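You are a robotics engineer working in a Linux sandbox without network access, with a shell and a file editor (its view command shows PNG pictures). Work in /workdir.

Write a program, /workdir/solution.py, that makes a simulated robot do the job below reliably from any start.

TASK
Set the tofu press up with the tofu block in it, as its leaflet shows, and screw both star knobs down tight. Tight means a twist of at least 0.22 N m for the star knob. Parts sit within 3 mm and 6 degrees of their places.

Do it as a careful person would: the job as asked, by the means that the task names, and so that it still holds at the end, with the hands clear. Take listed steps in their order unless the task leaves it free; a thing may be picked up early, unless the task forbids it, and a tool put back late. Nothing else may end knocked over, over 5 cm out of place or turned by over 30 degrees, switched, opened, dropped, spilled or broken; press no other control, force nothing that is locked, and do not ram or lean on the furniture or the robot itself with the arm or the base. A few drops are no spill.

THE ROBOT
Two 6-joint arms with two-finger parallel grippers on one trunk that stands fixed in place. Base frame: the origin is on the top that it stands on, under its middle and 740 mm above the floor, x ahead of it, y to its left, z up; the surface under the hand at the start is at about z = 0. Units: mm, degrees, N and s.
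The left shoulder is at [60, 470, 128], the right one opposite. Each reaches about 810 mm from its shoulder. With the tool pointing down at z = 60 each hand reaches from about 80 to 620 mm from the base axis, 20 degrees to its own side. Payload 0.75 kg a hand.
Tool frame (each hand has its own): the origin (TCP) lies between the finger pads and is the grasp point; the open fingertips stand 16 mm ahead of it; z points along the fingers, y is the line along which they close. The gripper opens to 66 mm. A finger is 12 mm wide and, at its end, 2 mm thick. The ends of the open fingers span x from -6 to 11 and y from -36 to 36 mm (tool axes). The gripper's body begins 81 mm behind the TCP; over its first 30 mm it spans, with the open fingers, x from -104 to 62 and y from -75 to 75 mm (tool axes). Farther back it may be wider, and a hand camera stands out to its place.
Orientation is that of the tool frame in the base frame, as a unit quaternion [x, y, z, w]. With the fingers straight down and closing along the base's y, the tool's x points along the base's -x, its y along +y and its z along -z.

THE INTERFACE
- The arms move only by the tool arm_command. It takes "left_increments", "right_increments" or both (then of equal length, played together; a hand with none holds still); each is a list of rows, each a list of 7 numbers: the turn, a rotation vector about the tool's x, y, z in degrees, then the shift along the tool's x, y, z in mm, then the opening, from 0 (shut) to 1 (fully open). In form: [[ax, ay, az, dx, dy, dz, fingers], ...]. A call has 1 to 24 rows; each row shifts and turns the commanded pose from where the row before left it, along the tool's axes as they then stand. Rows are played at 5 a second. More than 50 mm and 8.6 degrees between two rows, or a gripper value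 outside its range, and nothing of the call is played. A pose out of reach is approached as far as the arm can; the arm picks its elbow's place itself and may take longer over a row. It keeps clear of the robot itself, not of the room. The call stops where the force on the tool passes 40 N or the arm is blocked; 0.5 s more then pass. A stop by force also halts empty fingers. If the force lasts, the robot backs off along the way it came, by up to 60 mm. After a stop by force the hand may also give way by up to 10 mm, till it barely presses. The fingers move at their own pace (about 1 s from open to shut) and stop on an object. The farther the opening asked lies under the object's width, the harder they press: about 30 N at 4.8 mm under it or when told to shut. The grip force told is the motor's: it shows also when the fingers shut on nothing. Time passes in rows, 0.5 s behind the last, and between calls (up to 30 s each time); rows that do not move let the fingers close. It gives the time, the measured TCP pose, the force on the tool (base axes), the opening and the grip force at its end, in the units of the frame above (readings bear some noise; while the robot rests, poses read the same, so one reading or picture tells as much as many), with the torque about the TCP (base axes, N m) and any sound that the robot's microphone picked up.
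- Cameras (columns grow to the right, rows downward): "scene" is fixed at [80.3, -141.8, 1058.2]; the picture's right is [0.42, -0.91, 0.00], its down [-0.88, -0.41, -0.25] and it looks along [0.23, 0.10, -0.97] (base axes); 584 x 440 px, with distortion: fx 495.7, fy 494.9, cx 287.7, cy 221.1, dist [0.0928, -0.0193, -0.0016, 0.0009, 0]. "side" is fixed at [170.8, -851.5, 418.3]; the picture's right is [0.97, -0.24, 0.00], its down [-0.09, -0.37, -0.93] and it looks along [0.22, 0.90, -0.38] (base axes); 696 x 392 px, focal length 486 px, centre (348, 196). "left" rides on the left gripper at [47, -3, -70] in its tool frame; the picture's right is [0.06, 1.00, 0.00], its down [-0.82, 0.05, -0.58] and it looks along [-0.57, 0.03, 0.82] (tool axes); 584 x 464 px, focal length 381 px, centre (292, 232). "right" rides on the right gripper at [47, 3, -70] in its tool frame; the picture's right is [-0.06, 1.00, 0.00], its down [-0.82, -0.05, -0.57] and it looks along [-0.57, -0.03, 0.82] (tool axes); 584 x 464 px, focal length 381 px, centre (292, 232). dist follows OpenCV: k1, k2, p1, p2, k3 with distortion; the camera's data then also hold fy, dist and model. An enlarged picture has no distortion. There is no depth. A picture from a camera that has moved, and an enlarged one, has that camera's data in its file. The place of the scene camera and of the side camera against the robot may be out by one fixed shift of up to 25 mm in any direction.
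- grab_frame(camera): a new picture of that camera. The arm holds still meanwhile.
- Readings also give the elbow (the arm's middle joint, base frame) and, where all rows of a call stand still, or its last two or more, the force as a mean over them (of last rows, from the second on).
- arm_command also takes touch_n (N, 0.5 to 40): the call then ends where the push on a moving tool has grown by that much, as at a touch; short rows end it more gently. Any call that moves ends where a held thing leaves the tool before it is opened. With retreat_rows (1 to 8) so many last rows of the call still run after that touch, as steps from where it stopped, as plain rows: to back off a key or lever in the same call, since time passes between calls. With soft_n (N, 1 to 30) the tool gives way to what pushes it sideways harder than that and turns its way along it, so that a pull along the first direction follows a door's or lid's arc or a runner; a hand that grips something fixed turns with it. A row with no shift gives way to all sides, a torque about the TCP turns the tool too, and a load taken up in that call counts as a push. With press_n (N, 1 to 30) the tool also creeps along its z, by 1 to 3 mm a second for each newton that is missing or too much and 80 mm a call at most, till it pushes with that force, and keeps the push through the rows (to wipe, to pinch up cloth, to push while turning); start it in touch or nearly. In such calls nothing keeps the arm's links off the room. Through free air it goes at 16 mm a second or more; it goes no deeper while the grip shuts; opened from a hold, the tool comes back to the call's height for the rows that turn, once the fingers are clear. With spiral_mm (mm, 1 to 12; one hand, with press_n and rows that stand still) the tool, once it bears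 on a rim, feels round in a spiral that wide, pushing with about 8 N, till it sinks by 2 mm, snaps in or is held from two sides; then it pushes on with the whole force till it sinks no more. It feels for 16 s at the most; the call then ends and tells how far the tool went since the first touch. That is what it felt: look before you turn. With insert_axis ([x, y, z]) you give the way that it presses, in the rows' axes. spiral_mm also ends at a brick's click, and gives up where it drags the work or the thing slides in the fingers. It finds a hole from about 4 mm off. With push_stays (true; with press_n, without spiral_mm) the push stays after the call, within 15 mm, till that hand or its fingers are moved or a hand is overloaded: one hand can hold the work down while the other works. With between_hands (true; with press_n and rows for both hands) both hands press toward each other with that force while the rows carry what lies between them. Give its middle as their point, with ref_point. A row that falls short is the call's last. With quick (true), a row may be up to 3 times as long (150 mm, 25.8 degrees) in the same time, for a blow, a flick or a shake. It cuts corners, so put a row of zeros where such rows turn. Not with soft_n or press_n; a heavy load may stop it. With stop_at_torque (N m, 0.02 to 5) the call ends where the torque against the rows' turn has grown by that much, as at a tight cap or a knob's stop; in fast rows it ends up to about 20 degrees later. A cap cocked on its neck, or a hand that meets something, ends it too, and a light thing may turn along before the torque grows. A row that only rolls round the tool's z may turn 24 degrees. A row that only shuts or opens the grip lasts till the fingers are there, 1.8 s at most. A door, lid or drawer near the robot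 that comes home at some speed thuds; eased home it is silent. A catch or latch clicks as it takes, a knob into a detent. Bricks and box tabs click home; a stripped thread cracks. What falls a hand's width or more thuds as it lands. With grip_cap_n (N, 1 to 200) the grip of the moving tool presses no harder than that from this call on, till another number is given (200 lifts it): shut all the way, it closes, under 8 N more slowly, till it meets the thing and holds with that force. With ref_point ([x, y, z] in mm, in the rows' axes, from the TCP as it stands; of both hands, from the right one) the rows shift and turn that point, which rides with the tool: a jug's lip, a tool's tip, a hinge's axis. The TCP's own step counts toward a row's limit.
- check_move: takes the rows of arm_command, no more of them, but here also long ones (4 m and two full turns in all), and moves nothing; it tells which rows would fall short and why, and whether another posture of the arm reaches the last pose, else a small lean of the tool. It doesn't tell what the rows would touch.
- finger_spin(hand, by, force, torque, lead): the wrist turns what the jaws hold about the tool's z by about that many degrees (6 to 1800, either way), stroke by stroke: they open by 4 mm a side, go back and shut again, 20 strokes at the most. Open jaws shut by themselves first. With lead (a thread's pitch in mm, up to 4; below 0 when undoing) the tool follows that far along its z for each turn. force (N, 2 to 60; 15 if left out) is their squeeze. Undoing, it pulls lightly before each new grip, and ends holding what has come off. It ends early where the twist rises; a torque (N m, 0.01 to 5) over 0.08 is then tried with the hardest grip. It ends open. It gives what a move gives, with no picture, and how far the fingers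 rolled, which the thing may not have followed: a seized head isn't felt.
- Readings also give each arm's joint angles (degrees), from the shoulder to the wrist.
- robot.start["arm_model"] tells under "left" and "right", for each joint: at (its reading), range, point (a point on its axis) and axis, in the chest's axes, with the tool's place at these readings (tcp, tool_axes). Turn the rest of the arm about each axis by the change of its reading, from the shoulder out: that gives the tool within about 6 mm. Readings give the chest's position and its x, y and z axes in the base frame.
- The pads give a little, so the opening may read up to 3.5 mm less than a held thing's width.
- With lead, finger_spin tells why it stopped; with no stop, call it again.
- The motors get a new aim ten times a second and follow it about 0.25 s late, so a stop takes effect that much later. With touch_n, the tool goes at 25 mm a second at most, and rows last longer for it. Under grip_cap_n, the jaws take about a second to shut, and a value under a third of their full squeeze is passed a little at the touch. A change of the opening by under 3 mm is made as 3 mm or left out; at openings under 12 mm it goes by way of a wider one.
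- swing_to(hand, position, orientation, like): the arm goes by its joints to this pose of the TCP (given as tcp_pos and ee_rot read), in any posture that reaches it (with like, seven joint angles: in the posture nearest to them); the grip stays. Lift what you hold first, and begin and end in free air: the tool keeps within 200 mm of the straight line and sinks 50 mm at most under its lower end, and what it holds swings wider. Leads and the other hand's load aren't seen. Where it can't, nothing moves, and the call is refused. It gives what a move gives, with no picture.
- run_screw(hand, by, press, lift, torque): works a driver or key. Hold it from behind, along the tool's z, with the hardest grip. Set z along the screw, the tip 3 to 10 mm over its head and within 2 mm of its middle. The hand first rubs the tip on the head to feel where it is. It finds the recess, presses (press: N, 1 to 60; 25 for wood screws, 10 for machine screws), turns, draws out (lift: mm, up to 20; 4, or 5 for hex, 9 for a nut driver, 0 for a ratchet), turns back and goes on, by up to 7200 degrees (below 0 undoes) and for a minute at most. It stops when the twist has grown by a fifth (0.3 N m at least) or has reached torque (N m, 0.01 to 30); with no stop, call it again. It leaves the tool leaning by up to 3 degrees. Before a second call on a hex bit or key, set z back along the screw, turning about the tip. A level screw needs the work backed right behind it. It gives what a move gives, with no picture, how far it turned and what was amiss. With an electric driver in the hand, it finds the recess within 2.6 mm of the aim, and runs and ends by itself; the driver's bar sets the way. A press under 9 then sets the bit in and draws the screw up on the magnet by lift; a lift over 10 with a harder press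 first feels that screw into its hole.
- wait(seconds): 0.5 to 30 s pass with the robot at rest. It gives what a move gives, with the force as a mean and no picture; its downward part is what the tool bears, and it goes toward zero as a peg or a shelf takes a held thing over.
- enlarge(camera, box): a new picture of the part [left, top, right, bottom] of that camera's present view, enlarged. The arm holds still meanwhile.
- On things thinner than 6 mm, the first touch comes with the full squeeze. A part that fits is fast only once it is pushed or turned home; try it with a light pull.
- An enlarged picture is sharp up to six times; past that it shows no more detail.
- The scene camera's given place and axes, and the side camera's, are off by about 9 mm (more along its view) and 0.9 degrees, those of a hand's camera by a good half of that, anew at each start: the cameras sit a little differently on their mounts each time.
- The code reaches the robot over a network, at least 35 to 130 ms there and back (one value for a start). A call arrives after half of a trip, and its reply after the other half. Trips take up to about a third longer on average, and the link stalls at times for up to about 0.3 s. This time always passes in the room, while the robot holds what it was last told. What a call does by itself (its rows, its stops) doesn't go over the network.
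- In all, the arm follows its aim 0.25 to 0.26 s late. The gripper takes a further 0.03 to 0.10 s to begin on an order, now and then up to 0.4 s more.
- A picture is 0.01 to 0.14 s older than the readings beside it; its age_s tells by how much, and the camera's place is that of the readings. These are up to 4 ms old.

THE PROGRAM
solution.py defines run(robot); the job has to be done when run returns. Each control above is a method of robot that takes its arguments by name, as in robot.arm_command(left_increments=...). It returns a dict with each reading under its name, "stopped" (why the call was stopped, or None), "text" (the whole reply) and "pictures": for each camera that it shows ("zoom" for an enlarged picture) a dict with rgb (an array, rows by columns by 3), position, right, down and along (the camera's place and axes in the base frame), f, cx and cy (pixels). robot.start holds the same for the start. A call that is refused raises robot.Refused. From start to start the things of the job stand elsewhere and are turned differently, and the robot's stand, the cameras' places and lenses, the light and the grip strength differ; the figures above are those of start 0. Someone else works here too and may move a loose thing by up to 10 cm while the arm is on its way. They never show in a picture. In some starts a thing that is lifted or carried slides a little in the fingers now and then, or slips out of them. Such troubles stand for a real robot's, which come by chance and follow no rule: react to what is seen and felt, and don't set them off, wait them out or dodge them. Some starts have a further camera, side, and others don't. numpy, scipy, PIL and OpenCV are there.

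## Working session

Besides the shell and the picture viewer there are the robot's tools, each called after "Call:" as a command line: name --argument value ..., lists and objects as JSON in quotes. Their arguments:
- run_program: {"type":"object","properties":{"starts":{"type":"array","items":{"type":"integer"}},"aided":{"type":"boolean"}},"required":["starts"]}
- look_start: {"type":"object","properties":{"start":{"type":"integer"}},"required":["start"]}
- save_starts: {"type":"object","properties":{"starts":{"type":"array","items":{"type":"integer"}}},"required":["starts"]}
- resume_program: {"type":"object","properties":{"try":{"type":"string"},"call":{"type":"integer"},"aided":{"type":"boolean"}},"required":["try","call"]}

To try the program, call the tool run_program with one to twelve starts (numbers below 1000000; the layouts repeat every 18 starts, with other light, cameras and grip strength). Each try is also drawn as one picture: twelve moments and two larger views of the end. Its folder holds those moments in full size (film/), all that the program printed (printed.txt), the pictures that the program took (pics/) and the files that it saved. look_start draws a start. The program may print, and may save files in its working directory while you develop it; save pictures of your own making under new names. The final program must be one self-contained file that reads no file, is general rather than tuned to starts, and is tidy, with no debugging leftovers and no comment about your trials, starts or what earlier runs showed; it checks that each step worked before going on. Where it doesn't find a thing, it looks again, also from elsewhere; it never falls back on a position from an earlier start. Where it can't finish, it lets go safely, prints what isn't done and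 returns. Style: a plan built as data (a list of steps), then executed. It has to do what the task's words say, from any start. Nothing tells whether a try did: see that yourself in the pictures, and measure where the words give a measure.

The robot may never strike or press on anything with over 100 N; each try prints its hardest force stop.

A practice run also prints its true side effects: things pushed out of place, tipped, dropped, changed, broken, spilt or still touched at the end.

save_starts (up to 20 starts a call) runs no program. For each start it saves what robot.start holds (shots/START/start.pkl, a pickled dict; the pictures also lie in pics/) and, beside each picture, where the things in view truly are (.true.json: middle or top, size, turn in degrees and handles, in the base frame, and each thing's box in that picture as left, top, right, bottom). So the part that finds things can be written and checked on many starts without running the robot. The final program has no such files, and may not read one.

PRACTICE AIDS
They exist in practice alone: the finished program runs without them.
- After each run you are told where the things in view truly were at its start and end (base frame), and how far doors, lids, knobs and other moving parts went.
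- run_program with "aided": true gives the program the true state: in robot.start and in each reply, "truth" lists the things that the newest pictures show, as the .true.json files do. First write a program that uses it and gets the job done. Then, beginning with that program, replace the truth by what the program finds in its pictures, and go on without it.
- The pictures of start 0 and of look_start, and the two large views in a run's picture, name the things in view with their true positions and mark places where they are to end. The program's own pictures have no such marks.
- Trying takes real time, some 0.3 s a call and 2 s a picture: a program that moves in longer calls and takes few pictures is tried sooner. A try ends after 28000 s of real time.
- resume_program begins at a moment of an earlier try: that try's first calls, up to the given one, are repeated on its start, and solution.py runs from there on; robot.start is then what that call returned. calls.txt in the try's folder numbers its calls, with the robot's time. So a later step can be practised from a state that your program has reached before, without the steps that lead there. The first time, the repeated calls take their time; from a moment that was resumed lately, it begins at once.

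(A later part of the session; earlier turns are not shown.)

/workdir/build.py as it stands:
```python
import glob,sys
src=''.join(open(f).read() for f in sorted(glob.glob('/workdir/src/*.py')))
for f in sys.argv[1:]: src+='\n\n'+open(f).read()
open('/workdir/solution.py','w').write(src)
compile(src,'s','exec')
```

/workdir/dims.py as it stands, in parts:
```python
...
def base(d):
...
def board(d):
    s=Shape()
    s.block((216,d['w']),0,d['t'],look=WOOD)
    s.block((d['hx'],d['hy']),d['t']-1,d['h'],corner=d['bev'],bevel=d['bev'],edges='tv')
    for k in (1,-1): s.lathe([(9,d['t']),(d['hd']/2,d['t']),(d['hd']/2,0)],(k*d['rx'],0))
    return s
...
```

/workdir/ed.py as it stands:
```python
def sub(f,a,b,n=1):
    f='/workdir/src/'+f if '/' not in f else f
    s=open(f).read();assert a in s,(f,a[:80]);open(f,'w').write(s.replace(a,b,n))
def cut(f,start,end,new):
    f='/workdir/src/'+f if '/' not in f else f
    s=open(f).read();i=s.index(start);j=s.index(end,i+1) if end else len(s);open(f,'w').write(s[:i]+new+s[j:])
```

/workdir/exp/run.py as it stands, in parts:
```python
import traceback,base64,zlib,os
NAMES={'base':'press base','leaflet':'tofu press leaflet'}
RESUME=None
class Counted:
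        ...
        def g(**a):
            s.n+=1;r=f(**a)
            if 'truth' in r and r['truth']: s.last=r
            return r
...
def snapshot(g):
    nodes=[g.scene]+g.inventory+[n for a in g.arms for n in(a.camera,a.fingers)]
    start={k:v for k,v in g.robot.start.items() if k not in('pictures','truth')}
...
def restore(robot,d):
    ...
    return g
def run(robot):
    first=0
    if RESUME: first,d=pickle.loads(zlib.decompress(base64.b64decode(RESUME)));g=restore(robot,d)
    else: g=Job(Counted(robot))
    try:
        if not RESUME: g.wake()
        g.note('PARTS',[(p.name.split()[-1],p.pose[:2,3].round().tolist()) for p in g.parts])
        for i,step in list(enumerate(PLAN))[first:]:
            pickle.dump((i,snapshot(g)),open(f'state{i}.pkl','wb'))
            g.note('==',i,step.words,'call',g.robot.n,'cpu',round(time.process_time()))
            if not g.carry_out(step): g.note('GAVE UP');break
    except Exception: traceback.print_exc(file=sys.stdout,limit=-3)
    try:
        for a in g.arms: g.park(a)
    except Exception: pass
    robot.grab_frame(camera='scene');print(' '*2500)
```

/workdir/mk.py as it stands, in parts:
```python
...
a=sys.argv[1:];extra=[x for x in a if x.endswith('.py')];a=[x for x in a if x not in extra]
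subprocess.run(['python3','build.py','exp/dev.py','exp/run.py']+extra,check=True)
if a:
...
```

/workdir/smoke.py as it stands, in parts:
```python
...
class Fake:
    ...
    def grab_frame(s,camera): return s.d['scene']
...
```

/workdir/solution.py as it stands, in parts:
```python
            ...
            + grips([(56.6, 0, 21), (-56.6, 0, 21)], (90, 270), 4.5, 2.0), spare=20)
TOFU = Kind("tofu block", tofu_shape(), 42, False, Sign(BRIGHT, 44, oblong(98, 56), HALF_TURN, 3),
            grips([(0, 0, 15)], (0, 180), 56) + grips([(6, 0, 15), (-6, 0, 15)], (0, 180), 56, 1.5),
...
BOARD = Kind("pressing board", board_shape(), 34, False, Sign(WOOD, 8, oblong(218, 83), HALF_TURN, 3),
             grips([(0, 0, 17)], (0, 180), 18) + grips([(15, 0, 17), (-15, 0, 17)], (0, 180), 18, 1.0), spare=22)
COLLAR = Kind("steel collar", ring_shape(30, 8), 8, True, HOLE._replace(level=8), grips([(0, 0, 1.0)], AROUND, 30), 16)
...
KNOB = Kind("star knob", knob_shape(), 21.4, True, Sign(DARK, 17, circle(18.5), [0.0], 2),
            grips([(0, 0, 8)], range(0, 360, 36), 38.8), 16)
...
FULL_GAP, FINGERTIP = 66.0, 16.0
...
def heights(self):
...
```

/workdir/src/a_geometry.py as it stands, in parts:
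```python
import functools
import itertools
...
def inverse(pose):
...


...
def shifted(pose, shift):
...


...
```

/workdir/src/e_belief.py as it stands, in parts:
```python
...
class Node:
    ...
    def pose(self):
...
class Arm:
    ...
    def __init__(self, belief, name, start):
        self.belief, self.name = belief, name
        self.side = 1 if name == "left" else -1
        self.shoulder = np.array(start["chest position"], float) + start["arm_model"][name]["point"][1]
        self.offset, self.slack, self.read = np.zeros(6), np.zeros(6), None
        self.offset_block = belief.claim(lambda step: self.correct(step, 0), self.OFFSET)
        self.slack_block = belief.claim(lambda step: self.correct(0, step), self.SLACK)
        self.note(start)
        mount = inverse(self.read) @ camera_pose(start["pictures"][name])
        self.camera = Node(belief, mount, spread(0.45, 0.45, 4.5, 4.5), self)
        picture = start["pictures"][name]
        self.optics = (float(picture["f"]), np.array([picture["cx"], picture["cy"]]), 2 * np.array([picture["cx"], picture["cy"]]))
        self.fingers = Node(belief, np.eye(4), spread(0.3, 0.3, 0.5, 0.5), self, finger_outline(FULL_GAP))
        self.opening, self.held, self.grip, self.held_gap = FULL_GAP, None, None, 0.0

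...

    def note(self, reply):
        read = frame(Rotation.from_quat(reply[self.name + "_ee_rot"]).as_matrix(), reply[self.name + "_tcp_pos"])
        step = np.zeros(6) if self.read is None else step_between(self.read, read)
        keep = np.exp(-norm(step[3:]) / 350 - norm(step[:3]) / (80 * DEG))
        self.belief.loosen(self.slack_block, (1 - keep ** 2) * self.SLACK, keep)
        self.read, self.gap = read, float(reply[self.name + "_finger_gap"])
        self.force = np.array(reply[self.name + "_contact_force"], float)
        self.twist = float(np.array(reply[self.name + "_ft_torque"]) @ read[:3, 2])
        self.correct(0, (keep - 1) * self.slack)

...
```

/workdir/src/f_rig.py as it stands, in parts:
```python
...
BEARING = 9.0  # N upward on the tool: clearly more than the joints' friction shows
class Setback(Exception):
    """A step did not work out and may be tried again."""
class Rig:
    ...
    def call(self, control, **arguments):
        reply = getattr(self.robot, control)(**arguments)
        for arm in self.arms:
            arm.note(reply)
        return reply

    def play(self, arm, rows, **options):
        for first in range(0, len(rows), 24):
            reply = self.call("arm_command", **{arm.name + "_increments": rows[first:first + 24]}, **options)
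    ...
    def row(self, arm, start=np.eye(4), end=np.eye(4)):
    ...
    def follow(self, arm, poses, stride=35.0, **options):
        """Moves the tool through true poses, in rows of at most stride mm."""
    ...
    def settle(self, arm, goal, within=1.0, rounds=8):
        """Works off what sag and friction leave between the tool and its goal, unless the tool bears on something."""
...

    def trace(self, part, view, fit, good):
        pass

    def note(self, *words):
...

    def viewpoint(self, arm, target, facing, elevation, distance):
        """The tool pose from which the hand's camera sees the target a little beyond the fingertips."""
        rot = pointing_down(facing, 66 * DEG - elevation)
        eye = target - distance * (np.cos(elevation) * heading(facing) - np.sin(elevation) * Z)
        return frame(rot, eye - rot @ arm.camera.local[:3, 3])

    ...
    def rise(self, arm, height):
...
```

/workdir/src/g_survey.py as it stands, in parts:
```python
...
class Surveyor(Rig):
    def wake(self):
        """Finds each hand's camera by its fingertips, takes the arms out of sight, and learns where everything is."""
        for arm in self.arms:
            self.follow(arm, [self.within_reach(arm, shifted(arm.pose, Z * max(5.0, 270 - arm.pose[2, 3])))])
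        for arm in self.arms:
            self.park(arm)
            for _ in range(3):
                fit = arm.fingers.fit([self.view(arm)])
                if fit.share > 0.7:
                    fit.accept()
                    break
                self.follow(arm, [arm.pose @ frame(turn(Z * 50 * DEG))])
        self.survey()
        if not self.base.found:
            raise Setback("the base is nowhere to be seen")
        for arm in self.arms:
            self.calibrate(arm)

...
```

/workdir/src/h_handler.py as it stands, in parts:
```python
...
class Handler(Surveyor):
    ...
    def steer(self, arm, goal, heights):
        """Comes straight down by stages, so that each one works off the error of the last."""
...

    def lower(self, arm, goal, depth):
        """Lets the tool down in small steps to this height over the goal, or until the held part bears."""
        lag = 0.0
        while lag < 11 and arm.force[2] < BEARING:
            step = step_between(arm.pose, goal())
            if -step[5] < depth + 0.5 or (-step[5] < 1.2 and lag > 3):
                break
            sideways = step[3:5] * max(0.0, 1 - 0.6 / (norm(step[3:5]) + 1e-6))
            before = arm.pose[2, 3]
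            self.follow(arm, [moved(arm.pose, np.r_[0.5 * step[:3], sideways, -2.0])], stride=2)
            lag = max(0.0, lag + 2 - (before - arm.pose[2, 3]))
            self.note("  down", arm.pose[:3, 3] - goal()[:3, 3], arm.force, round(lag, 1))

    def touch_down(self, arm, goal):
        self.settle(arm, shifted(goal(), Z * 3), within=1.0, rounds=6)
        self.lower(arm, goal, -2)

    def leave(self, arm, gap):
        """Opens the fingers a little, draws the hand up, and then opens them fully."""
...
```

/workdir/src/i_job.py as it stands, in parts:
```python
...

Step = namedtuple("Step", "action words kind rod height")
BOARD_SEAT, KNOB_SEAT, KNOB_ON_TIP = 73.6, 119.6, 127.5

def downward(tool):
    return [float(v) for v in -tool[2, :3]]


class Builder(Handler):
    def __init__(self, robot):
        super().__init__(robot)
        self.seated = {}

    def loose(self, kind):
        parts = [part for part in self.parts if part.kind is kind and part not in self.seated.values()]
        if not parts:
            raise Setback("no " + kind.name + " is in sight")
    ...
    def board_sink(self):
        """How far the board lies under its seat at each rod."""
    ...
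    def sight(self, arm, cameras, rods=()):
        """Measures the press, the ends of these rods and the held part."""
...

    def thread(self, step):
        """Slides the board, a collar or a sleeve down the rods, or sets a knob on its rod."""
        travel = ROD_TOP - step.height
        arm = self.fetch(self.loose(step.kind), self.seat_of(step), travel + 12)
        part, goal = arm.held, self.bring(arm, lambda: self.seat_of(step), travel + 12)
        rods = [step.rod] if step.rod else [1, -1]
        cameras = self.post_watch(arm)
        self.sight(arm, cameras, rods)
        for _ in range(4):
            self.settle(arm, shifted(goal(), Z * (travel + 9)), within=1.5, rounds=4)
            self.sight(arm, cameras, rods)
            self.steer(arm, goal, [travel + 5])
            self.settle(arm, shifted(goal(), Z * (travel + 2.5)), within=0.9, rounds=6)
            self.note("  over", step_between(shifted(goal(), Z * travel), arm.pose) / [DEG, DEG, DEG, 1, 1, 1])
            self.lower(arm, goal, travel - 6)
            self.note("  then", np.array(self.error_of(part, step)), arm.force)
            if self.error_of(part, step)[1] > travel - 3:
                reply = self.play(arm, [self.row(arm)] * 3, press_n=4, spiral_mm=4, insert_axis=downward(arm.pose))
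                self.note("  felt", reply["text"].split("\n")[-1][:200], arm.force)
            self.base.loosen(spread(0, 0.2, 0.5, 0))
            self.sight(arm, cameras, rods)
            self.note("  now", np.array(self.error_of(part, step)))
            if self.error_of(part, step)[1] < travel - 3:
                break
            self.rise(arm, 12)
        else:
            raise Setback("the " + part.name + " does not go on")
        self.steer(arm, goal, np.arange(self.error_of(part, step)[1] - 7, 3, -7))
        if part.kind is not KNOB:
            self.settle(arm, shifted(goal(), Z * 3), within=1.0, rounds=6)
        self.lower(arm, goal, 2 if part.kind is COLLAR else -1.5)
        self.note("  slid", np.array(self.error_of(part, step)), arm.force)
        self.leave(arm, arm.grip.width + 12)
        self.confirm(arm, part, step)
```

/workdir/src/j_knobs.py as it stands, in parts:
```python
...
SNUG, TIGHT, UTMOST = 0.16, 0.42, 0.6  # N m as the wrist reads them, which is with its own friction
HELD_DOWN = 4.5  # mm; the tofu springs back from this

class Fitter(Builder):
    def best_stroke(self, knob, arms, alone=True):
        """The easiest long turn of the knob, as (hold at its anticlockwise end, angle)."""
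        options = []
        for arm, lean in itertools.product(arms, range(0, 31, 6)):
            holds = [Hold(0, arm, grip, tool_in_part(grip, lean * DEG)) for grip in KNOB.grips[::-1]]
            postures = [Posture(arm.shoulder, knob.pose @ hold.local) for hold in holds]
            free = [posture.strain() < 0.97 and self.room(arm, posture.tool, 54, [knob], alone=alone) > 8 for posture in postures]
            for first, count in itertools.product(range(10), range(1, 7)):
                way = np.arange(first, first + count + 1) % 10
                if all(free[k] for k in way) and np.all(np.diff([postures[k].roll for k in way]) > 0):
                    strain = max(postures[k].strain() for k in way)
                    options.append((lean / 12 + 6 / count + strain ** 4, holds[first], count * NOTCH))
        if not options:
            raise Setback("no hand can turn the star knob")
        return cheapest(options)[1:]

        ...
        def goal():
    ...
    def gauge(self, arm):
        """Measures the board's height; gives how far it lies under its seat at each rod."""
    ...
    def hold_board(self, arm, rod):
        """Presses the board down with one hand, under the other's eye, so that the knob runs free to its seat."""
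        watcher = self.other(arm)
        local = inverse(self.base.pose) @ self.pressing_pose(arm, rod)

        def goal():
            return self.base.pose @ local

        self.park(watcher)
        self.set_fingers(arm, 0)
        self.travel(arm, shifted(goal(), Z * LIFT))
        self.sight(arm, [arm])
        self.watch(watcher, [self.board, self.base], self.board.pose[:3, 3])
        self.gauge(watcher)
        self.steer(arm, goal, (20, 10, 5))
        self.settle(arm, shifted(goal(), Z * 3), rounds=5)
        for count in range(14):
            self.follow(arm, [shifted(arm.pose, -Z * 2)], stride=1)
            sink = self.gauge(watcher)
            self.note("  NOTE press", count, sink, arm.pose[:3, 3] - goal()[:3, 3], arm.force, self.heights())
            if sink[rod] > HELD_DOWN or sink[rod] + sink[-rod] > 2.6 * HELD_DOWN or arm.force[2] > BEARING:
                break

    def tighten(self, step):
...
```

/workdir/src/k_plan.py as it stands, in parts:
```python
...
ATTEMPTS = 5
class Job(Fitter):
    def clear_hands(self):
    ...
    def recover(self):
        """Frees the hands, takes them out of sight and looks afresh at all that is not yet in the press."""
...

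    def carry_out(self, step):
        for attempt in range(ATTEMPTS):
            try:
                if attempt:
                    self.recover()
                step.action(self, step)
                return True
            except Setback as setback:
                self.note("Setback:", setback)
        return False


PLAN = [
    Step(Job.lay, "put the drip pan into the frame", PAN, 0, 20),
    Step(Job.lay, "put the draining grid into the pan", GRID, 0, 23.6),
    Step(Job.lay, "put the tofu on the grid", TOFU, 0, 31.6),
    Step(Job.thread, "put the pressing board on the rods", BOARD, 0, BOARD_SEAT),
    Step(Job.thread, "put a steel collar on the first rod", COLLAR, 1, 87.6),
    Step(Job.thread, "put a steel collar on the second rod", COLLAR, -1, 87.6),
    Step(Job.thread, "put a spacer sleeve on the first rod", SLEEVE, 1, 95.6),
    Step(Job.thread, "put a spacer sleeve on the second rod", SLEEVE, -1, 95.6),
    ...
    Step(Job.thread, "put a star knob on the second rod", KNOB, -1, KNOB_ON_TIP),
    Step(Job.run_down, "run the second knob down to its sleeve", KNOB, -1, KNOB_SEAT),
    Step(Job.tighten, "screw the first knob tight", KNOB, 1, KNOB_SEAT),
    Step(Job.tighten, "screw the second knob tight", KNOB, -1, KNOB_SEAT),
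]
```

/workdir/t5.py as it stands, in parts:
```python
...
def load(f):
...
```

```bash
cd /workdir && ./kl 047_start35 200
```

```text
# == 12 screw the first knob tight call 902 cpu 0
# NOTE press 0 {1: -0.0, -1: -0.8} [0.64 0.93 1.05] [-0.6 1.1 1.1] boa74 kno121 kno121
# NOTE press 1 {1: 0.7, -1: -0.0} [ 0.72 0.86 -0.93] [-0.4 -0.9 2. ] boa73 kno121 kno121
# NOTE press 2 {1: 1.9, -1: 1.1} [ 0.92 0.5 -2.21] [0.1 1. 3.1] boa72 kno121 kno121
# NOTE press 3 {1: 3.2, -1: 2.5} [ 1.15 0.69 -3.4 ] [-0.9 0.9 3.2] boa71 kno121 kno121
# NOTE press 4 {1: 4.2, -1: 3.7} [ 1.57 0.12 -4.39] [-0.8 0. 3.4] boa70 kno121 kno121
# NOTE press 5 {1: 5.3, -1: 4.8} [ 1.4 0.39 -5.28] [-0.2 0.8 3. ] boa69 kno121 kno121
# stroke left 216.0 lean 6.000000000000002
(-0.1 0.04)(0.2 -0.27)(1.6 -0.33)(2.0 -0.39)(1.9 -0.36)(2.0 -0.34)(2.0 -0.42)(0.5 -0.62)# turned 218 True -0.62 other 1.5 115.6 z 120.8  79.2 boa69 kno120 kno121
(0.1 -0.25)(0.0 -0.61)# NOTE tight True 119.42327018865227 boa74 kno120 kno121
# == 13 screw the second knob tight call 963 cpu 3
# NOTE press 0 {1: 0.0, -1: 0.2} [-0.19 -0.32 1.13] [0.8 0.3 1.1] boa74 kno120 kno121
# NOTE press 1 {1: 0.1, -1: 0.3} [-0.74 0.02 -0.86] [0.2 0. 1. ] boa74 kno120 kno121
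# NOTE press 2 {1: 1.4, -1: 1.5} [-0.76 -0.35 -2.07] [ 1. -0.6 2.2] boa73 kno120 kno121
# NOTE press 3 {1: 3.2, -1: 3.5} [-0.97 -0.05 -3.96] [-0.3 -0.3 1.4] boa71 kno120 kno121
# NOTE press 4 {1: 4.9, -1: 5.2} [-0.65 0.04 -5.65] [0.1 2. 4.4] boa69 kno120 kno121
# stroke right 216.0 lean 6.0
# turned 215 False -0.04 other 6.2 113.7 z 121.2  79.1 boa67 kno120 kno120
(-0.0 -0.07)(1.0 -0.26)(1.6 -0.26)(1.8 -0.28)(1.7 -0.31)(2.0 -0.34)(2.5 -0.27)(1.6 -0.32)(1.6 -0.32)(1.0 -0.57)(1.1 -0.68)# turned 25 True -0.68 other 1.0 114.3 z 120.6  79.1 boa68 kno120 kno120
(-0.0 -0.3)(0.0 -0.56)# NOTE tight True 119.03657264621383 boa74 kno120 kno120
```

```bash
cd /workdir && python3 - <<'EOF'
from ed import *
import re
sub('j_knobs.py',"HELD_DOWN = 4.5 ","HELD_DOWN = 4.2 ")
sub('j_knobs.py','''        for count in range(14):
            self.follow(arm, [shifted(arm.pose, -Z * 2)], stride=1)
            sink = self.gauge(watcher)
            self.note("  NOTE press", count, sink, arm.pose[:3, 3] - goal()[:3, 3], arm.force, self.heights())
            if sink[rod] > HELD_DOWN or sink[rod] + sink[-rod] > 2.6 * HELD_DOWN or arm.force[2] > BEARING:
                break
''','''        for _ in range(18):
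            self.follow(arm, [shifted(arm.pose, -Z * 1.5)], stride=1)
            sink = self.gauge(watcher)
            if sink[rod] > HELD_DOWN or sink[rod] + sink[-rod] > 2.6 * HELD_DOWN or arm.force[2] > BEARING:
                break
        self.note("  NOTE press", sink, arm.pose[:3, 3] - goal()[:3, 3], arm.force, self.heights())
''')
sub('j_knobs.py',"        self.gauge(watcher)\n        self.steer(arm, goal, (20, 10, 5))","        self.gauge(watcher)\n        self.steer(arm, goal, (20, 10, 5))")
f='i_job.py'
sub(f,'''        if part.kind is not KNOB:
            self.settle(arm, shifted(goal(), Z * 3), within=1.0, rounds=6)
        self.lower(arm, goal, 2 if part.kind is COLLAR else -1.5)
''','''        if part.kind is BOARD:
            self.press_home(arm, goal, cameras)
        elif part.kind is KNOB:
            self.lower(arm, goal, -1.5)
        else:
            self.touch_down(arm, goal, 2 if part.kind is COLLAR else -1.5)
''')
sub(f,'''    def thread(self, step):''','''    def press_home(self, arm, goal, cameras):
        """Centres the board, which can catch on the rods, until the tofu gives under both of its ends."""
        for _ in range(5):
            self.sight(arm, cameras)
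            self.settle(arm, shifted(goal(), Z * 3), within=0.5, rounds=6)
            self.lower(arm, goal, -2.5, give=7)
            self.sight(arm, cameras)
            self.note("  NOTE home", self.board_sink(), (inverse(self.base.pose) @ self.board.pose)[:2, 3], arm.force, self.heights())
            if min(self.board_sink().values()) > 0.7:
                break
            self.rise(arm, 8)
        else:
            self.touch_down(arm, goal)

    def thread(self, step):''')
sub(f,'''                reply = self.play(arm, [self.row(arm)] * 3, press_n=4, spiral_mm=4, insert_axis=downward(arm.pose))
                self.note("  felt", reply["text"].split("\\n")[-1][:200], arm.force)
''','''                self.play(arm, [self.row(arm)] * 3, press_n=4, spiral_mm=4,
                          insert_axis=[float(v) for v in -arm.pose[2, :3]])
                self.note("  felt", arm.force)
''')
cut(f,"def downward(tool):","class Builder","")
f='h_handler.py'
sub(f,"def lower(self, arm, goal, depth):","def lower(self, arm, goal, depth, give=3.0):")
sub(f,"(-step[5] < 1.2 and lag > 3)","(-step[5] < 1.2 and lag > give)")
sub(f,'''    def touch_down(self, arm, goal):
        self.settle(arm, shifted(goal(), Z * 3), within=1.0, rounds=6)
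        self.lower(arm, goal, -2)''','''    def touch_down(self, arm, goal, depth=-2.0):
        self.settle(arm, shifted(goal(), Z * 3), within=1.0, rounds=6)
        self.lower(arm, goal, depth)''')
sub('e_belief.py',"self.note(start)","self.take_in(start)");sub('e_belief.py',"def note(self, reply)","def take_in(self, reply)")
sub('f_rig.py','''        reply = getattr(self.robot, control)(**arguments)
        for arm in self.arms:
            arm.note(reply)
        return reply''','''        try:
            reply = getattr(self.robot, control)(**arguments)
        except self.robot.Refused as refusal:
            raise Setback("the robot refused a move: " + str(refusal)) from refusal
        for arm in self.arms:
            arm.take_in(reply)
        return reply''')
cut('f_rig.py',"    def trace(self, part, view, fit, good):","    def viewpoint(","")
sub('g_survey.py','def wake(self):','def wake(self):')
cut('k_plan.py',"    def carry_out(self, step):","PLAN = [",'''    def get_ready(self, step):
        self.wake()

    def stand_back(self, step):
        self.clear_hands()

    def carry_out(self, step):
        """Tries the step until it works out; gives what went wrong last where it never does."""
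        for attempt in range(ATTEMPTS):
            try:
                if attempt:
                    self.recover()
                step.action(self, step)
                return None
            except Setback as setback:
                self.note("Setback:", setback)
                trouble = str(setback)
        return trouble

    def give_up(self):
        """Sets down what the hands hold and takes them away; failing that, opens them just over what lies below."""
        try:
            self.clear_hands()
        except Setback:
            for arm in self.arms:
                if arm.held:
                    self.follow(arm, [shifted(arm.pose, -Z * arm.pose[2, 3])], stride=5, touch_n=6)
                self.leave(arm, FULL_GAP)


''')
sub('k_plan.py','PLAN = [\n','PLAN = [\n    Step(Job.get_ready, "find the parts"),\n')
sub('k_plan.py','KNOB, -1, KNOB_SEAT),\n]\n','''KNOB, -1, KNOB_SEAT),
    Step(Job.stand_back, "take the hands away"),
]


def run(robot):
    job = Job(robot)
    for done, step in enumerate(PLAN):
        trouble = job.carry_out(step)
        if trouble:
            print("Stopped, as " + trouble + ". Not done: " + "; ".join(left.words for left in PLAN[done:]) + ".")
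            with contextlib.suppress(Setback):
                job.give_up()
            return
    print("The press is set up with the tofu in it, and both star knobs are tight.")
''')
sub('a_geometry.py',"import functools","import contextlib\nimport functools")
sub('i_job.py','Step = namedtuple("Step", "action words kind rod height")','Step = namedtuple("Step", "action words kind rod height", defaults=(None, 0, 0))')
cut('exp/run.py',"def run(robot):",None,'''def run(robot):
    first=0
    if RESUME: first,d=pickle.loads(zlib.decompress(base64.b64decode(RESUME)));g=restore(robot,d);first+='v2' not in d
    else: g=Job(Counted(robot))
    try:
        for i,step in list(enumerate(PLAN))[first:]:
            pickle.dump((i,dict(snapshot(g),v2=1)),open(f'state{i}.pkl','wb'))
            g.note('==',i,step.words,'call',g.robot.n,'cpu',round(time.process_time()))
            if g.carry_out(step): g.note('GAVE UP');g.give_up();break
            if i==0: g.note('PARTS',[(p.name.split()[-1],p.pose[:2,3].round().tolist()) for p in g.parts])
        else: g.note('DONE')
    except Exception: traceback.print_exc(file=sys.stdout,limit=-3)
    g.robot.grab_frame(camera='scene');json.dump(g.robot.last and g.robot.last['truth'],open('end.json','w'));print(' '*2500)
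''')
sub('exp/run.py','import traceback,','import json,traceback,')
EOF
cat > final.py <<'EOF'
"""Builds the clean solution.py: the sources without the development notes."""
import ast,glob,re
src=''.join(open(f).read() for f in sorted(glob.glob('/workdir/src/*.py')))
drop=set()
for n in ast.walk(ast.parse(src)):
    if isinstance(n,ast.Expr) and isinstance(n.value,ast.Call) and isinstance(n.value.func,ast.Attribute) and n.value.func.attr in('note','trace'):
        drop|=set(range(n.lineno-1,n.end_lineno))
src='\n'.join(l for i,l in enumerate(src.split('\n')) if i not in drop)
src=re.sub(r'\n{4,}','\n\n\n',src)
src=re.sub(r'([^\n])\n(# -{20,})',r'\1\n\n\n\2',src)
compile(src,'s','exec');open('/workdir/solution.py','w').write(src)
print(len(src.split('\n')),'lines')
EOF
cat > ev.py <<'EOF'
"""ev.py RUNPREFIX: one line for each try: outcome, errors of the parts against the base, setbacks."""
import sys,glob,json,re,numpy as np
Z={'drip pan':31,'draining grid':42.6,'tofu block':52.6,'pressing board':90.6,'steel collar':91.6,'spacer sleeve':107.6,'star knob':130.3}
for d in sorted(glob.glob(f'/workdir/runs/{sys.argv[1]}*'),key=lambda s:int(s.split('start')[-1])):
    try: log=open(d+'/fits.txt').read()
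    except Exception: log=''
    out=d.split('/')[-1]+(' DONE' if '# DONE' in log else ' GAVEUP' if 'GAVE UP' in log else ' CRASH')
    try:
        t=json.load(open(d+'/end.json'));t=t['things'] if isinstance(t,dict) else t
        b=[x for x in t if x['name']=='press base'][0];a=np.radians(b['yaw']);R=np.array([[np.cos(a),np.sin(a)],[-np.sin(a),np.cos(a)]])
        for x in t:
            if x['name'] in Z:
                p=R@(np.array(x['centre'][:2])-b['centre'][:2]);r=x['name'].split()[-1] in('collar','sleeve','knob')
                if r: p[0]=abs(p[0])-90
                e=np.hypot(*p);dz=x['centre'][2]-Z[x['name']];y=0 if r else abs((x['yaw']-b['yaw']+90)%180-90)
                if e>2.2 or abs(dz)>1.2 or y>2.5 or x['tilt']>2: out+=f" [{x['name'].split()[-1]} {e:.1f} dz{dz:.1f} y{y:.0f} t{x['tilt']}]"
    except Exception as e: out+=' (no truth)'
    step='';ev=[]
    for l in log.split('\n'):
        if l.startswith('# =='): step=l.split()[2];calls=l.split()[-3]
        if 'Setback' in l: ev.append(step+':'+l[11:].replace('the ','')[:48])
    homes=log.count('NOTE home');felt=log.count('  felt')
    print(out,'calls',calls if step else '','home',homes,'felt',felt,'|','; '.join(ev))
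    p=open(d+'/printed.txt').read()
    if 'Traceback' in p: print('   ',' / '.join(l.strip()[:130] for l in p[p.index('Traceback'):].split('\n')[1:] if l.strip(' ~^'))[-600:])
EOF
python3 final.py && python3 -m pyflakes solution.py 2>&1 | head; python3 mk.py
```

```text
1970 lines
python3.13: No module named pyflakes
```

Call:
run_program --starts '[38,39,40,41,42,43]' --aided true

```text
start 38: the program ran to its end; ended at 260 s after 235 calls; force stops 0; side effects: none; picture: runs/048_start38/film.png
truly, at the start (base frame, mm): press base middle [406.0, -10.0, 66.0], turned -70.0 degrees; drip pan middle [427.0, 209.0, 11.0], turned 16.0 degrees; draining grid middle [210.0, 263.0, 19.0], turned -44.0 degrees; tofu block middle [341.0, 453.0, 25.0], turned -67.0 degrees; pressing board middle [421.0, -331.0, 17.0], turned -7.0 degrees; steel collar middle [178.0, 84.0, 4.0], turned 143.0 degrees; spacer sleeve middle [222.0, -177.0, 12.0], turned -22.0 degrees; steel collar middle [246.0, -29.0, 4.0], turned 5.0 degrees; spacer sleeve middle [287.0, -180.0, 12.0], turned 23.0 degrees; star knob middle [53.0, -219.0, 11.0], turned -8.0 degrees; star knob middle [117.0, -95.0, 11.0], turned 94.0 degrees; tofu press leaflet middle [626.0, 15.0, 133.0], turned -90.0 degrees; tofu dish middle [341.0, 453.0, 5.0], turned -67.0 degrees
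truly, at the end (base frame, mm): press base middle [406.0, -10.0, 66.0], turned -70.0 degrees; drip pan middle [407.0, -11.0, 31.0], turned -70.0 degrees; draining grid middle [112.0, 185.0, 19.0], turned -45.0 degrees; tofu block middle [341.0, 453.0, 25.0], turned -67.0 degrees; pressing board middle [421.0, -331.0, 17.0], turned -7.0 degrees; steel collar middle [178.0, 84.0, 4.0], turned 143.0 degrees; spacer sleeve middle [222.0, -177.0, 12.0], turned -22.0 degrees; steel collar middle [246.0, -29.0, 4.0], turned 5.0 degrees; spacer sleeve middle [287.0, -180.0, 12.0], turned 23.0 degrees; star knob middle [53.0, -219.0, 11.0], turned -8.0 degrees; star knob middle [117.0, -95.0, 11.0], turned 94.0 degrees; tofu dish middle [341.0, 453.0, 5.0], turned -67.0 degrees

start 39: the program ran to its end; ended at 615 s after 591 calls; force stops 0; side effects: none; picture: runs/048_start39/film.png
truly, at the start (base frame, mm): press base middle [314.0, 2.0, 66.0], turned 84.0 degrees; drip pan middle [442.0, 417.0, 11.0], turned -71.0 degrees; draining grid middle [190.0, 292.0, 19.0], turned 24.0 degrees; tofu block middle [255.0, 448.0, 25.0], turned -83.0 degrees; pressing board middle [485.0, -304.0, 17.0], turned 69.0 degrees; steel collar middle [132.0, -119.0, 4.0], turned 142.0 degrees; spacer sleeve middle [314.0, -337.0, 12.0], turned -124.0 degrees; steel collar middle [79.0, 24.0, 4.0], turned -110.0 degrees; spacer sleeve middle [445.0, -64.0, 12.0], turned -142.0 degrees; star knob middle [147.0, -212.0, 11.0], turned -5.0 degrees; star knob middle [79.0, -261.0, 11.0], turned 135.0 degrees; tofu dish middle [255.0, 448.0, 5.0], turned -83.0 degrees; light switch rocker middle [684.0, 500.0, 453.0], turned to 7.0 degrees (shut -7.0, open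 7.0)
truly, at the end (base frame, mm): press base middle [314.0, -5.0, 66.0], turned 85.0 degrees; drip pan middle [315.0, -5.0, 31.0], turned -94.0 degrees; draining grid middle [314.0, -5.0, 43.0], turned -95.0 degrees; tofu block middle [314.0, -4.0, 53.0], turned -94.0 degrees; pressing board middle [313.0, -6.0, 91.0], turned 86.0 degrees; steel collar middle [320.0, 86.0, 92.0], turned 151.0 degrees; spacer sleeve middle [314.0, -337.0, 12.0], turned -124.0 degrees; steel collar middle [79.0, 24.0, 4.0], turned -110.0 degrees; spacer sleeve middle [445.0, -64.0, 12.0], turned -142.0 degrees; star knob middle [147.0, -212.0, 11.0], turned -5.0 degrees; star knob middle [79.0, -261.0, 11.0], turned 135.0 degrees; tofu dish middle [255.0, 448.0, 5.0], turned -83.0 degrees; salt pot middle [257.0, -740.0, 21.0], turned -90.0 degrees; juice glass middle [347.0, -740.0, 43.0], turned -90.0 degrees; oil cruet middle [367.0, -840.0, 46.0], turned -90.0 degrees
truly, parts that move: light switch rocker turns from -7 (shut) to 7 (open) degrees: 7 at the start, 7 to 7 on the way, 7 at the end

start 40: the program ran to its end; ended at 824 s after 889 calls; force stops 0; side effects: none; picture: runs/048_start40/film.png
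truly, at the start (base frame, mm): press base middle [397.0, -1.0, 66.0], turned 113.0 degrees; drip pan middle [337.0, 217.0, 11.0], turned -7.0 degrees; draining grid middle [153.0, 90.0, 19.0], turned -102.0 degrees; tofu block middle [268.0, 377.0, 25.0], turned -75.0 degrees; pressing board middle [450.0, -273.0, 17.0], turned -87.0 degrees; steel collar middle [300.0, -221.0, 4.0], turned -68.0 degrees; spacer sleeve middle [183.0, -407.0, 12.0], turned 8.0 degrees; steel collar middle [179.0, -39.0, 4.0], turned -53.0 degrees; spacer sleeve middle [156.0, -310.0, 12.0], turned -88.0 degrees; star knob middle [104.0, -117.0, 11.0], turned -85.0 degrees; star knob middle [351.0, -343.0, 11.0], turned 102.0 degrees; tofu dish middle [268.0, 377.0, 5.0], turned -75.0 degrees
truly, at the end (base frame, mm): press base middle [397.0, -1.0, 66.0], turned 113.0 degrees; drip pan middle [397.0, -1.0, 31.0], turned -66.0 degrees; draining grid middle [400.0, -2.0, 43.0], turned -67.0 degrees; tofu block middle [399.0, -2.0, 53.0], turned -66.0 degrees; pressing board middle [398.0, -1.0, 91.0], turned -67.0 degrees; steel collar middle [300.0, -221.0, 4.0], turned -68.0 degrees; spacer sleeve middle [183.0, -407.0, 12.0], turned 8.0 degrees; steel collar middle [179.0, -39.0, 4.0], turned -53.0 degrees; spacer sleeve middle [156.0, -310.0, 12.0], turned -88.0 degrees; star knob middle [104.0, -117.0, 11.0], turned -85.0 degrees; star knob middle [351.0, -343.0, 11.0], turned 102.0 degrees; tofu dish middle [267.0, 377.0, 5.0], turned -75.0 degrees; salt pot middle [307.0, -790.0, 21.0], turned -90.0 degrees; juice glass middle [397.0, -790.0, 43.0], turned -90.0 degrees

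start 41: the program ran to its end; ended at 1416 s after 1179 calls; force stops 0; side effects: none; picture: runs/048_start41/film.png
truly, at the start (base frame, mm): press base middle [404.0, -25.0, 66.0], turned 110.0 degrees; drip pan middle [390.0, 219.0, 11.0], turned -56.0 degrees; draining grid middle [152.0, 69.0, 19.0], turned 53.0 degrees; tofu block middle [251.0, 395.0, 25.0], turned -92.0 degrees; pressing board middle [544.0, -301.0, 17.0], turned -168.0 degrees; steel collar middle [282.0, -213.0, 4.0], turned -35.0 degrees; spacer sleeve middle [232.0, -147.0, 12.0], turned -4.0 degrees; steel collar middle [231.0, -61.0, 4.0], turned -114.0 degrees; spacer sleeve middle [393.0, -386.0, 12.0], turned 155.0 degrees; star knob middle [288.0, -326.0, 11.0], turned 100.0 degrees; star knob middle [363.0, -254.0, 11.0], turned -127.0 degrees; tofu dish middle [251.0, 395.0, 5.0], turned -92.0 degrees; light switch rocker middle [733.0, 450.0, 453.0], turned to 7.0 degrees (shut -7.0, open 7.0)
truly, at the end (base frame, mm): press base middle [399.0, -24.0, 66.0], turned 109.0 degrees; drip pan middle [401.0, -24.0, 31.0], turned -71.0 degrees; draining grid middle [399.0, -23.0, 43.0], turned 109.0 degrees; tofu block middle [399.0, -23.0, 53.0], turned -71.0 degrees; pressing board middle [399.0, -24.0, 91.0], turned -71.0 degrees; steel collar middle [369.0, 61.0, 92.0], turned 35.0 degrees; spacer sleeve middle [429.0, -109.0, 108.0], turned -18.0 degrees; steel collar middle [429.0, -109.0, 92.0], turned -147.0 degrees; spacer sleeve middle [370.0, 61.0, 108.0], turned -129.0 degrees; star knob middle [370.0, 61.0, 130.0], turned 166.0 degrees; star knob middle [429.0, -109.0, 130.0], turned 175.0 degrees; tofu dish middle [251.0, 395.0,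 5.0], turned -92.0 degrees; salt pot middle [307.0, -790.0, 21.0], turned -90.0 degrees; juice glass middle [397.0, -790.0, 43.0], turned -90.0 degrees
truly, parts that move: light switch rocker turns from -7 (shut) to 7 (open) degrees: 7 at the start, 7 to 7 on the way, 7 at the end

start 42: the program ran to its end; ended at 1395 s after 1160 calls; force stops 0; side effects: none; picture: runs/048_start42/film.png
truly, at the start (base frame, mm): press base middle [297.0, -48.0, 66.0], turned -13.0 degrees; drip pan middle [397.0, 185.0, 11.0], turned -176.0 degrees; draining grid middle [200.0, 155.0, 19.0], turned -39.0 degrees; tofu block middle [339.0, 407.0, 25.0], turned -79.0 degrees; pressing board middle [427.0, -333.0, 17.0], turned -74.0 degrees; steel collar middle [531.0, -331.0, 4.0], turned -117.0 degrees; spacer sleeve middle [380.0, -168.0, 12.0], turned 85.0 degrees; steel collar middle [129.0, -114.0, 4.0], turned 4.0 degrees; spacer sleeve middle [188.0, -187.0, 12.0], turned -56.0 degrees; star knob middle [280.0, -272.0, 11.0], turned -69.0 degrees; star knob middle [217.0, -401.0, 11.0], turned -49.0 degrees; tofu dish middle [339.0, 407.0, 5.0], turned -79.0 degrees
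truly, at the end (base frame, mm): press base middle [301.0, -50.0, 66.0], turned -19.0 degrees; drip pan middle [301.0, -51.0, 31.0], turned 161.0 degrees; draining grid middle [301.0, -51.0, 43.0], turned -18.0 degrees; tofu block middle [301.0, -49.0, 53.0], turned -19.0 degrees; pressing board middle [302.0, -50.0, 91.0], turned 161.0 degrees; steel collar middle [386.0, -78.0, 92.0], turned -116.0 degrees; spacer sleeve middle [386.0, -78.0, 108.0], turned 70.0 degrees; steel collar middle [216.0, -22.0, 92.0], turned -30.0 degrees; spacer sleeve middle [216.0, -22.0, 108.0], turned -37.0 degrees; star knob middle [386.0, -79.0, 130.0], turned -97.0 degrees; star knob middle [216.0, -21.0, 130.0], turned -15.0 degrees; tofu dish middle [339.0, 407.0, 5.0], turned -79.0 degrees

start 43: the program ran to its end; ended at 1323 s after 1030 calls; force stops 0; side effects: none; picture: runs/048_start43/film.png
truly, at the start (base frame, mm): press base middle [174.0, 41.0, 66.0], turned -94.0 degrees; drip pan middle [273.0, 316.0, 11.0], turned -89.0 degrees; draining grid middle [39.0, 274.0, 19.0], turned -88.0 degrees; tofu block middle [296.0, 503.0, 25.0], turned -100.0 degrees; pressing board middle [321.0, -140.0, 17.0], turned -91.0 degrees; steel collar middle [196.0, -221.0, 4.0], turned -57.0 degrees; spacer sleeve middle [301.0, -321.0, 12.0], turned 109.0 degrees; steel collar middle [61.0, -90.0, 4.0], turned 163.0 degrees; spacer sleeve middle [291.0, 143.0, 12.0], turned 121.0 degrees; star knob middle [201.0, -405.0, 11.0], turned -18.0 degrees; star knob middle [421.0, -249.0, 11.0], turned -74.0 degrees; tofu press leaflet middle [527.0, 63.0, 133.0], turned -91.0 degrees
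truly, at the end (base frame, mm): press base middle [174.0, 41.0, 66.0], turned -94.0 degrees; drip pan middle [173.0, 41.0, 31.0], turned -95.0 degrees; draining grid middle [174.0, 38.0, 43.0], turned -95.0 degrees; tofu block middle [174.0, 39.0, 53.0], turned 85.0 degrees; pressing board middle [173.0, 41.0, 91.0], turned -94.0 degrees; steel collar middle [167.0, -49.0, 92.0], turned -22.0 degrees; spacer sleeve middle [167.0, -49.0, 108.0], turned 157.0 degrees; steel collar middle [181.0, 130.0, 92.0], turned 105.0 degrees; spacer sleeve middle [181.0, 130.0, 108.0], turned 105.0 degrees; star knob middle [167.0, -49.0, 130.0], turned 40.0 degrees; star knob middle [181.0, 131.0, 130.0], turned -61.0 degrees; tofu dish middle [296.0, 503.0, 5.0], turned -100.0 degrees; juice glass middle [297.0, -740.0, 43.0], turned -90.0 degrees; salt pot middle [207.0, -740.0, 21.0], turned -90.0 degrees
```

```bash
cd /workdir && python3 ev.py 048; grep -h "NOTE" runs/048*/fits.txt | sed 's/  */ /g; s/np.float64(\(-\?[0-9]*\.[0-9]\)[0-9e-]*)/\1/g; s/sle[0-9]* //g; s/kno0//g; s/# NOTE //' | cut -c1-110
```

```text
048_start38 GAVEUP [grid 352.8 dz-23.6 y25 t0] [block 467.5 dz-27.6 y3 t0] [board 321.4 dz-73.6 y63 t0] [collar 197.4 dz-87.6 y0 t0] [sleeve 230.1 dz-95.6 y0 t0] [collar 165.6 dz-87.6 y0 t0] [sleeve 172.4 dz-95.6 y0 t0] [knob 403.4 dz-119.3 y0 t0] [knob 308.9 dz-119.3 y0 t0] calls 159 home 0 felt 0 | 1:drip pan sits awkwardly in fingers; 2:draining grid sits awkwardly in fingers; 2:draining grid sits awkwardly in fingers; 2:draining grid sits awkwardly in fingers; 2:draining grid sits awkwardly in fingers; 2:draining grid sits awkwardly in fingers
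048_start39 GAVEUP [collar 2.3 dz0.4 y0 t0] [sleeve 242.5 dz-95.6 y0 t0] [collar 250.3 dz-87.6 y0 t0] [sleeve 142.2 dz-95.6 y0 t0] [knob 197.7 dz-119.3 y0 t0] [knob 281.5 dz-119.3 y0 t0] calls 404 home 5 felt 0 | 6:fingers missed steel collar; 6:fingers missed steel collar; 6:fingers missed steel collar; 6:fingers missed steel collar; 6:fingers missed steel collar
048_start40 GAVEUP [grid 3.2 dz0.4 y0 t0] [block 2.2 dz0.4 y1 t0] [collar 190.5 dz-87.6 y0 t0] [sleeve 408.1 dz-95.6 y0 t0] [collar 219.2 dz-87.6 y0 t0] [sleeve 357.0 dz-95.6 y0 t0] [knob 325.6 dz-119.3 y0 t0] [knob 271.6 dz-119.3 y0 t0] calls 250 home 15 felt 1 | 4:pressing board does not sit right; 4:pressing board does not sit right; 4:pressing board does not sit right; 4:pressing board does not sit right; 4:pressing board does not sit right
048_start41 DONE calls 1174 home 1 felt 1 | 3:tofu block sits awkwardly in fingers; 3:tofu block is not where it was; 3:tofu block does not sit right
048_start42 DONE calls 1154 home 5 felt 1 | 1:drip pan slipped out of fingers; 1:drip pan is not where it was
048_start43 DONE [grid 3.0 dz0.4 y1 t0] calls 1025 home 1 felt 2 | 7:spacer sleeve is not where it was
home {1: 0.4, -1: -2.4} [3.13 1.17] [-2. -3.5 0.8] boa73  
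home {1: -3.6, -1: -2.9} [-1.74 2.09] [-0.1 12.3 1.6] boa73  
home {1: -0.3, -1: -4.7} [0.92 0.39] [-12. -16.4 9.6] boa74  
home {1: -1.0, -1: -5.5} [1.68 0.48] [-5.3 0.9 9. ] boa74  
home {1: -1.1, -1: -5.5} [1.16 0.66] [ 0.5 16.8 8.3] boa73  
home {1: -2.4, -1: -2.2} [-0.21 0.12] [0. 0.5 0.3] boa76  
home {1: -0.3, -1: -0.4} [-0.82 0.42] [1.9 1.7 4.4] boa74  
home {1: 2.4, -1: 2.4} [-0.29 0.42] [1.4 0.7 1.3] boa71  
home {1: -0.3, -1: -0.4} [0.75 0.61] [ 0.9 -0.9 5. ] boa74  
home {1: -0.5, -1: -0.6} [ 0.79 -0.69] [ 3.1 -2.5 0.4] boa74  
home {1: -1.4, -1: -0.8} [0.89 0.12] [ 2.7 -4.1 0.1] boa74  
home {1: -1.3, -1: -0.8} [0.48 0.39] [-1.5 2.6 -1.1] boa74  
home {1: -0.6, -1: -0.7} [ 1. -0.61] [ 0.1 -0.1 5.4] boa74  
home {1: 4.2, -1: 4.1} [-0.29 0.28] [ 3.6 -4.2 2.9] boa69  
home {1: -0.7, -1: 2.9} [1.05 0.76] [-2.7 3.7 10.9] boa70  
home {1: -0.5, -1: -0.7} [ 1.05 -0. ] [-0.1 2.6 9. ] boa74  
home {1: -0.3, -1: -0.6} [0.93 0.72] [-3.9 6.3 9.5] boa74  
home {1: -0.0, -1: -0.6} [0.49 0.37] [-1. 1.8 -1.2] boa74  
home {1: 0.3, -1: 0.3} [0.72 0.26] [ 3.1 -3.6 0.9] boa73  
home {1: 3.5, -1: 3.5} [0.48 0.59] [ 0.5 -1. 3.7] boa70  
home {1: 3.1, -1: 0.7} [-0.44 -0.04] [ 1. -0.1 2.3] boa70  
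press {1: 4.5, -1: 3.8} [ 0.82 -0.49 -5.39] [-1.2 -0.3 4.7] boa69 kno121 kno121
tight True 119.25940914467995 boa74 kno121 kno120
press {1: 3.7, -1: 4.4} [-0.63 -0.96 -5.5 ] [ 0. -1.8 4.4] boa70 kno121 kno120
tight True 119.43903454925376 boa74 kno120 kno120
home {1: -0.7, -1: -0.2} [0.24 1.38] [-0.2 1.2 8.4] boa74  
home {1: -1.5, -1: -1.2} [-0.14 0.72] [-1.6 -1.4 12.3] boa74  
home {1: -1.7, -1: -1.4} [-0.24 1.15] [-1.4 0.6 10.6] boa74  
home {1: -1.9, -1: -1.2} [-0.23 0.86] [-2.1 -1.1 9.6] boa74  
home {1: -1.8, -1: -1.0} [0.03 1.32] [-2.5 1.1 11.6] boa74  
press {1: -0.3, -1: -0.7} [ 2.16 -3.68 -0.51] [ 0.5 -1.2 9.4] boa73 kno121 kno121
tight True 118.73108978589613 boa74 kno120 kno121
press {1: 3.4, -1: 4.3} [-0.23 1.01 -6.06] [-0.5 -1.1 3.8] boa69 kno120 kno121
tight True 119.53705320353095 boa74 kno120 kno120
home {1: 2.8, -1: 2.4} [0.83 0.02] [-0.6 -1.8 1.8] boa71  
press {1: 4.3, -1: 4.4} [ 0.34 -1.09 -4.74] [ 0.4 -0.3 4.2] boa70 kno121 kno121
tight True 119.46492386406958 boa74 kno121 kno120
press {1: 3.8, -1: 4.3} [ 1.4 -1.4 -4.78] [-0.5 0.5 3.9] boa69 kno121 kno120
tight True 119.33115570592516 boa74 kno120 kno120
```

```bash
cd /workdir && c() { sed 's/  */ /g; s/np.float64(\(-\?[0-9]*\.[0-9]\)[0-9e-]*)/\1/g' | cut -c1-${1:-170}; }; grep -A30 "== 1 " runs/048_start38/fits.txt | grep "^#" | grep -v down | c | head -12; grep -A400 "== 2 " runs/048_start38/fits.txt | grep "hold\|load\|grip" | c | head -9; echo; grep -A400 "== 6 " runs/048_start39/fits.txt | grep "hold\|grip\|collar" | c | head -14; echo; grep -B4 "CONFIRM pressing" runs/048_start40/fits.txt | c | head -24
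```

```text
# == 1 put the drip pan into the frame call 53 cpu 9
# hold drip pan left 2.31 [-38. -50.5 8.5] 0.0 lean 0 
# grip drip pan 2.1 200 [-36.46 50.44 22.97] [-1.3 1.2 0.9]
# load [-36.01 50.55 22.63] 2.0 2.1
# Setback: the drip pan sits awkwardly in the fingers
# hold draining grid left 0.51 [56.6 0. 19. ] 180.0 lean 0 ('relay', array([110., 180.]))
# grip draining grid 31.1 200 [-56.71 -0.35 35.24] [0. 1.4 6.8]
# load [-56.81 -0.24 34.96] 0.9 31.1
# load [-56.82 -0.25 34.99] 0.4 31.1
# hold draining grid right 6.79 [-56.6 0. 21. ] 270.0 lean 18 
# grip draining grid 4.2 200 [ 7.26 58.76 34.4 ] [ 0.8 -1. 0.1]
# load [ 7.37 56.67 33.1 ] 1.2 4.2

# == 6 put a steel collar on the second rod call 404 cpu 33
fit141 right steel collar ok sh 0.85 n 314 sur 0.7 rot [-0.03 -0.11 0.44] pos [ 0.27 0.61 -0.76] TRUE-est [ 1. -1. 1.] tilt 0
# hold steel collar right 2.27 [0. 0. 1.] 180.0 lean 12 
fit142 right steel collar ok sh 0.87 n 432 sur 0.5 rot [-0.02 -0.13 -0.52] pos [-0.05 0.37 0.09] TRUE-est [ 2. -1. 0.] tilt 0
# grip steel collar 0.0 200 [ 5.8 -0.48 34.6 ] [-0.4 1. 0.6]
# Setback: the fingers missed the steel collar
fit146 scene steel collar ok sh 0.88 n 80 sur 0.2 rot [-0. -0.02 0.08] pos [ 0.44 -0.28 -1.75] TRUE-est [ 1. -1. 2.] tilt 0
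fit149 right steel collar ok sh 0.83 n 360 sur 0.5 rot [-0.08 -0.09 0.3 ] pos [-0.1 -0.44 -0.48] TRUE-est [ 2. -1. 1.] tilt 0
# hold steel collar right 2.27 [0. 0. 1.] 180.0 lean 12 
fit150 right steel collar ok sh 0.87 n 437 sur 0.8 rot [ 0.03 -0.15 0.02] pos [0.43 0.52 0.21] TRUE-est [ 1. -2. -0.] tilt 0
# grip steel collar 0.0 200 [ 5.89 -1.46 33.24] [ 0. -0.8 0.1]
# Setback: the fingers missed the steel collar
fit154 scene steel collar ok sh 0.86 n 79 sur 0.2 rot [-0.01 -0.01 -0. ] pos [ 0.05 -0.39 -1.61] TRUE-est [ 2. -1. 2.] tilt 0
fit157 right steel collar ok sh 0.85 n 367 sur 0.2 rot [-0.04 -0.08 0.15] pos [ 0.22 -0.17 -0.17] TRUE-est [ 2. -1. 0.] tilt 0

# NOTE home {1: 2.4, -1: 2.4} [-0.29 0.42] [1.4 0.7 1.3] boa71 sle0 sle0 kno0 kno0
# slid [ 0.51 -2.47 0.1 0.02] [1.4 0.7 1.3]
fit133 right base ok sh 0.64 n 414 sur 3.7 rot [ 0.28 -0.4 0.17] pos [2.22 2.32 2.48] TRUE-est [ 1. -5. -3.] tilt 0
fit134 right pressing board ok sh 0.91 n 273 sur 3.6 rot [ 0.21 -0.29 0.1 ] pos [-0.3 2.47 -2.81] TRUE-est [ 3. -6. 3.] tilt 0
# CONFIRM pressing board True [ 2.32 -1.84 0. 0.37]
--
# down [ 0.32 -0.74 0.77] [0.4 1.5 8.9] 4.6
# slid [0.94 0.78 0.02 0.21] [0.4 1.5 8.9]
fit199 left base ok sh 0.87 n 298 sur 2.0 rot [-0.05 0.03 -0.41] pos [0.01 0.36 0.68] TRUE-est [ 3. -3. -1.] tilt 0
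fit200 left pressing board ok sh 0.59 n 236 sur 7.5 rot [ 0.83 0.58 -0.03] pos [-1.12 1.85 4.44] TRUE-est [ 5. -5. -4.] tilt 0
# CONFIRM pressing board True [0.12 3.01 0.06 1.02]
--
# NOTE home {1: 4.2, -1: 4.1} [-0.29 0.28] [ 3.6 -4.2 2.9] boa69 sle0 sle0 kno0 kno0
# slid [ 0.4 -4.2 0.06 0.05] [ 3.6 -4.2 2.9]
fit231 left base ok sh 0.87 n 295 sur 2.7 rot [-0.21 0.03 -0.07] pos [ 1.13 -0.27 1.44] TRUE-est [ 2. -3. -1.] tilt 0
fit232 left pressing board ok sh 0.70 n 230 sur 16.3 rot [ 1.86 -0.85 0.04] pos [-1.12 3.68 5.8 ] TRUE-est [ 5. -7. -5.] tilt 0
# CONFIRM pressing board True [2.78 3.85 0.01 2.02]
--
# down [ 0.7 -0.89 1.1 ] [ 4.9 -5.9 -0.2] 5.9
# slid [1.45 1.16 0.01 0.52] [ 4.9 -5.9 -0.2]
fit295 left base ok sh 0.86 n 301 sur 1.9 rot [-0.13 0.01 -0.08] pos [1.21 0.06 0.92] TRUE-est [ 2. -4. -1.] tilt 0
fit296 left pressing board ok sh 0.70 n 232 sur 15.1 rot [ 1.72 -0.74 -0.02] pos [-1.21 3.59 5.67] TRUE-est [ 5. -7. -5.] tilt 0
# CONFIRM pressing board True [1.4 3.74 0. 1.85]
--
```

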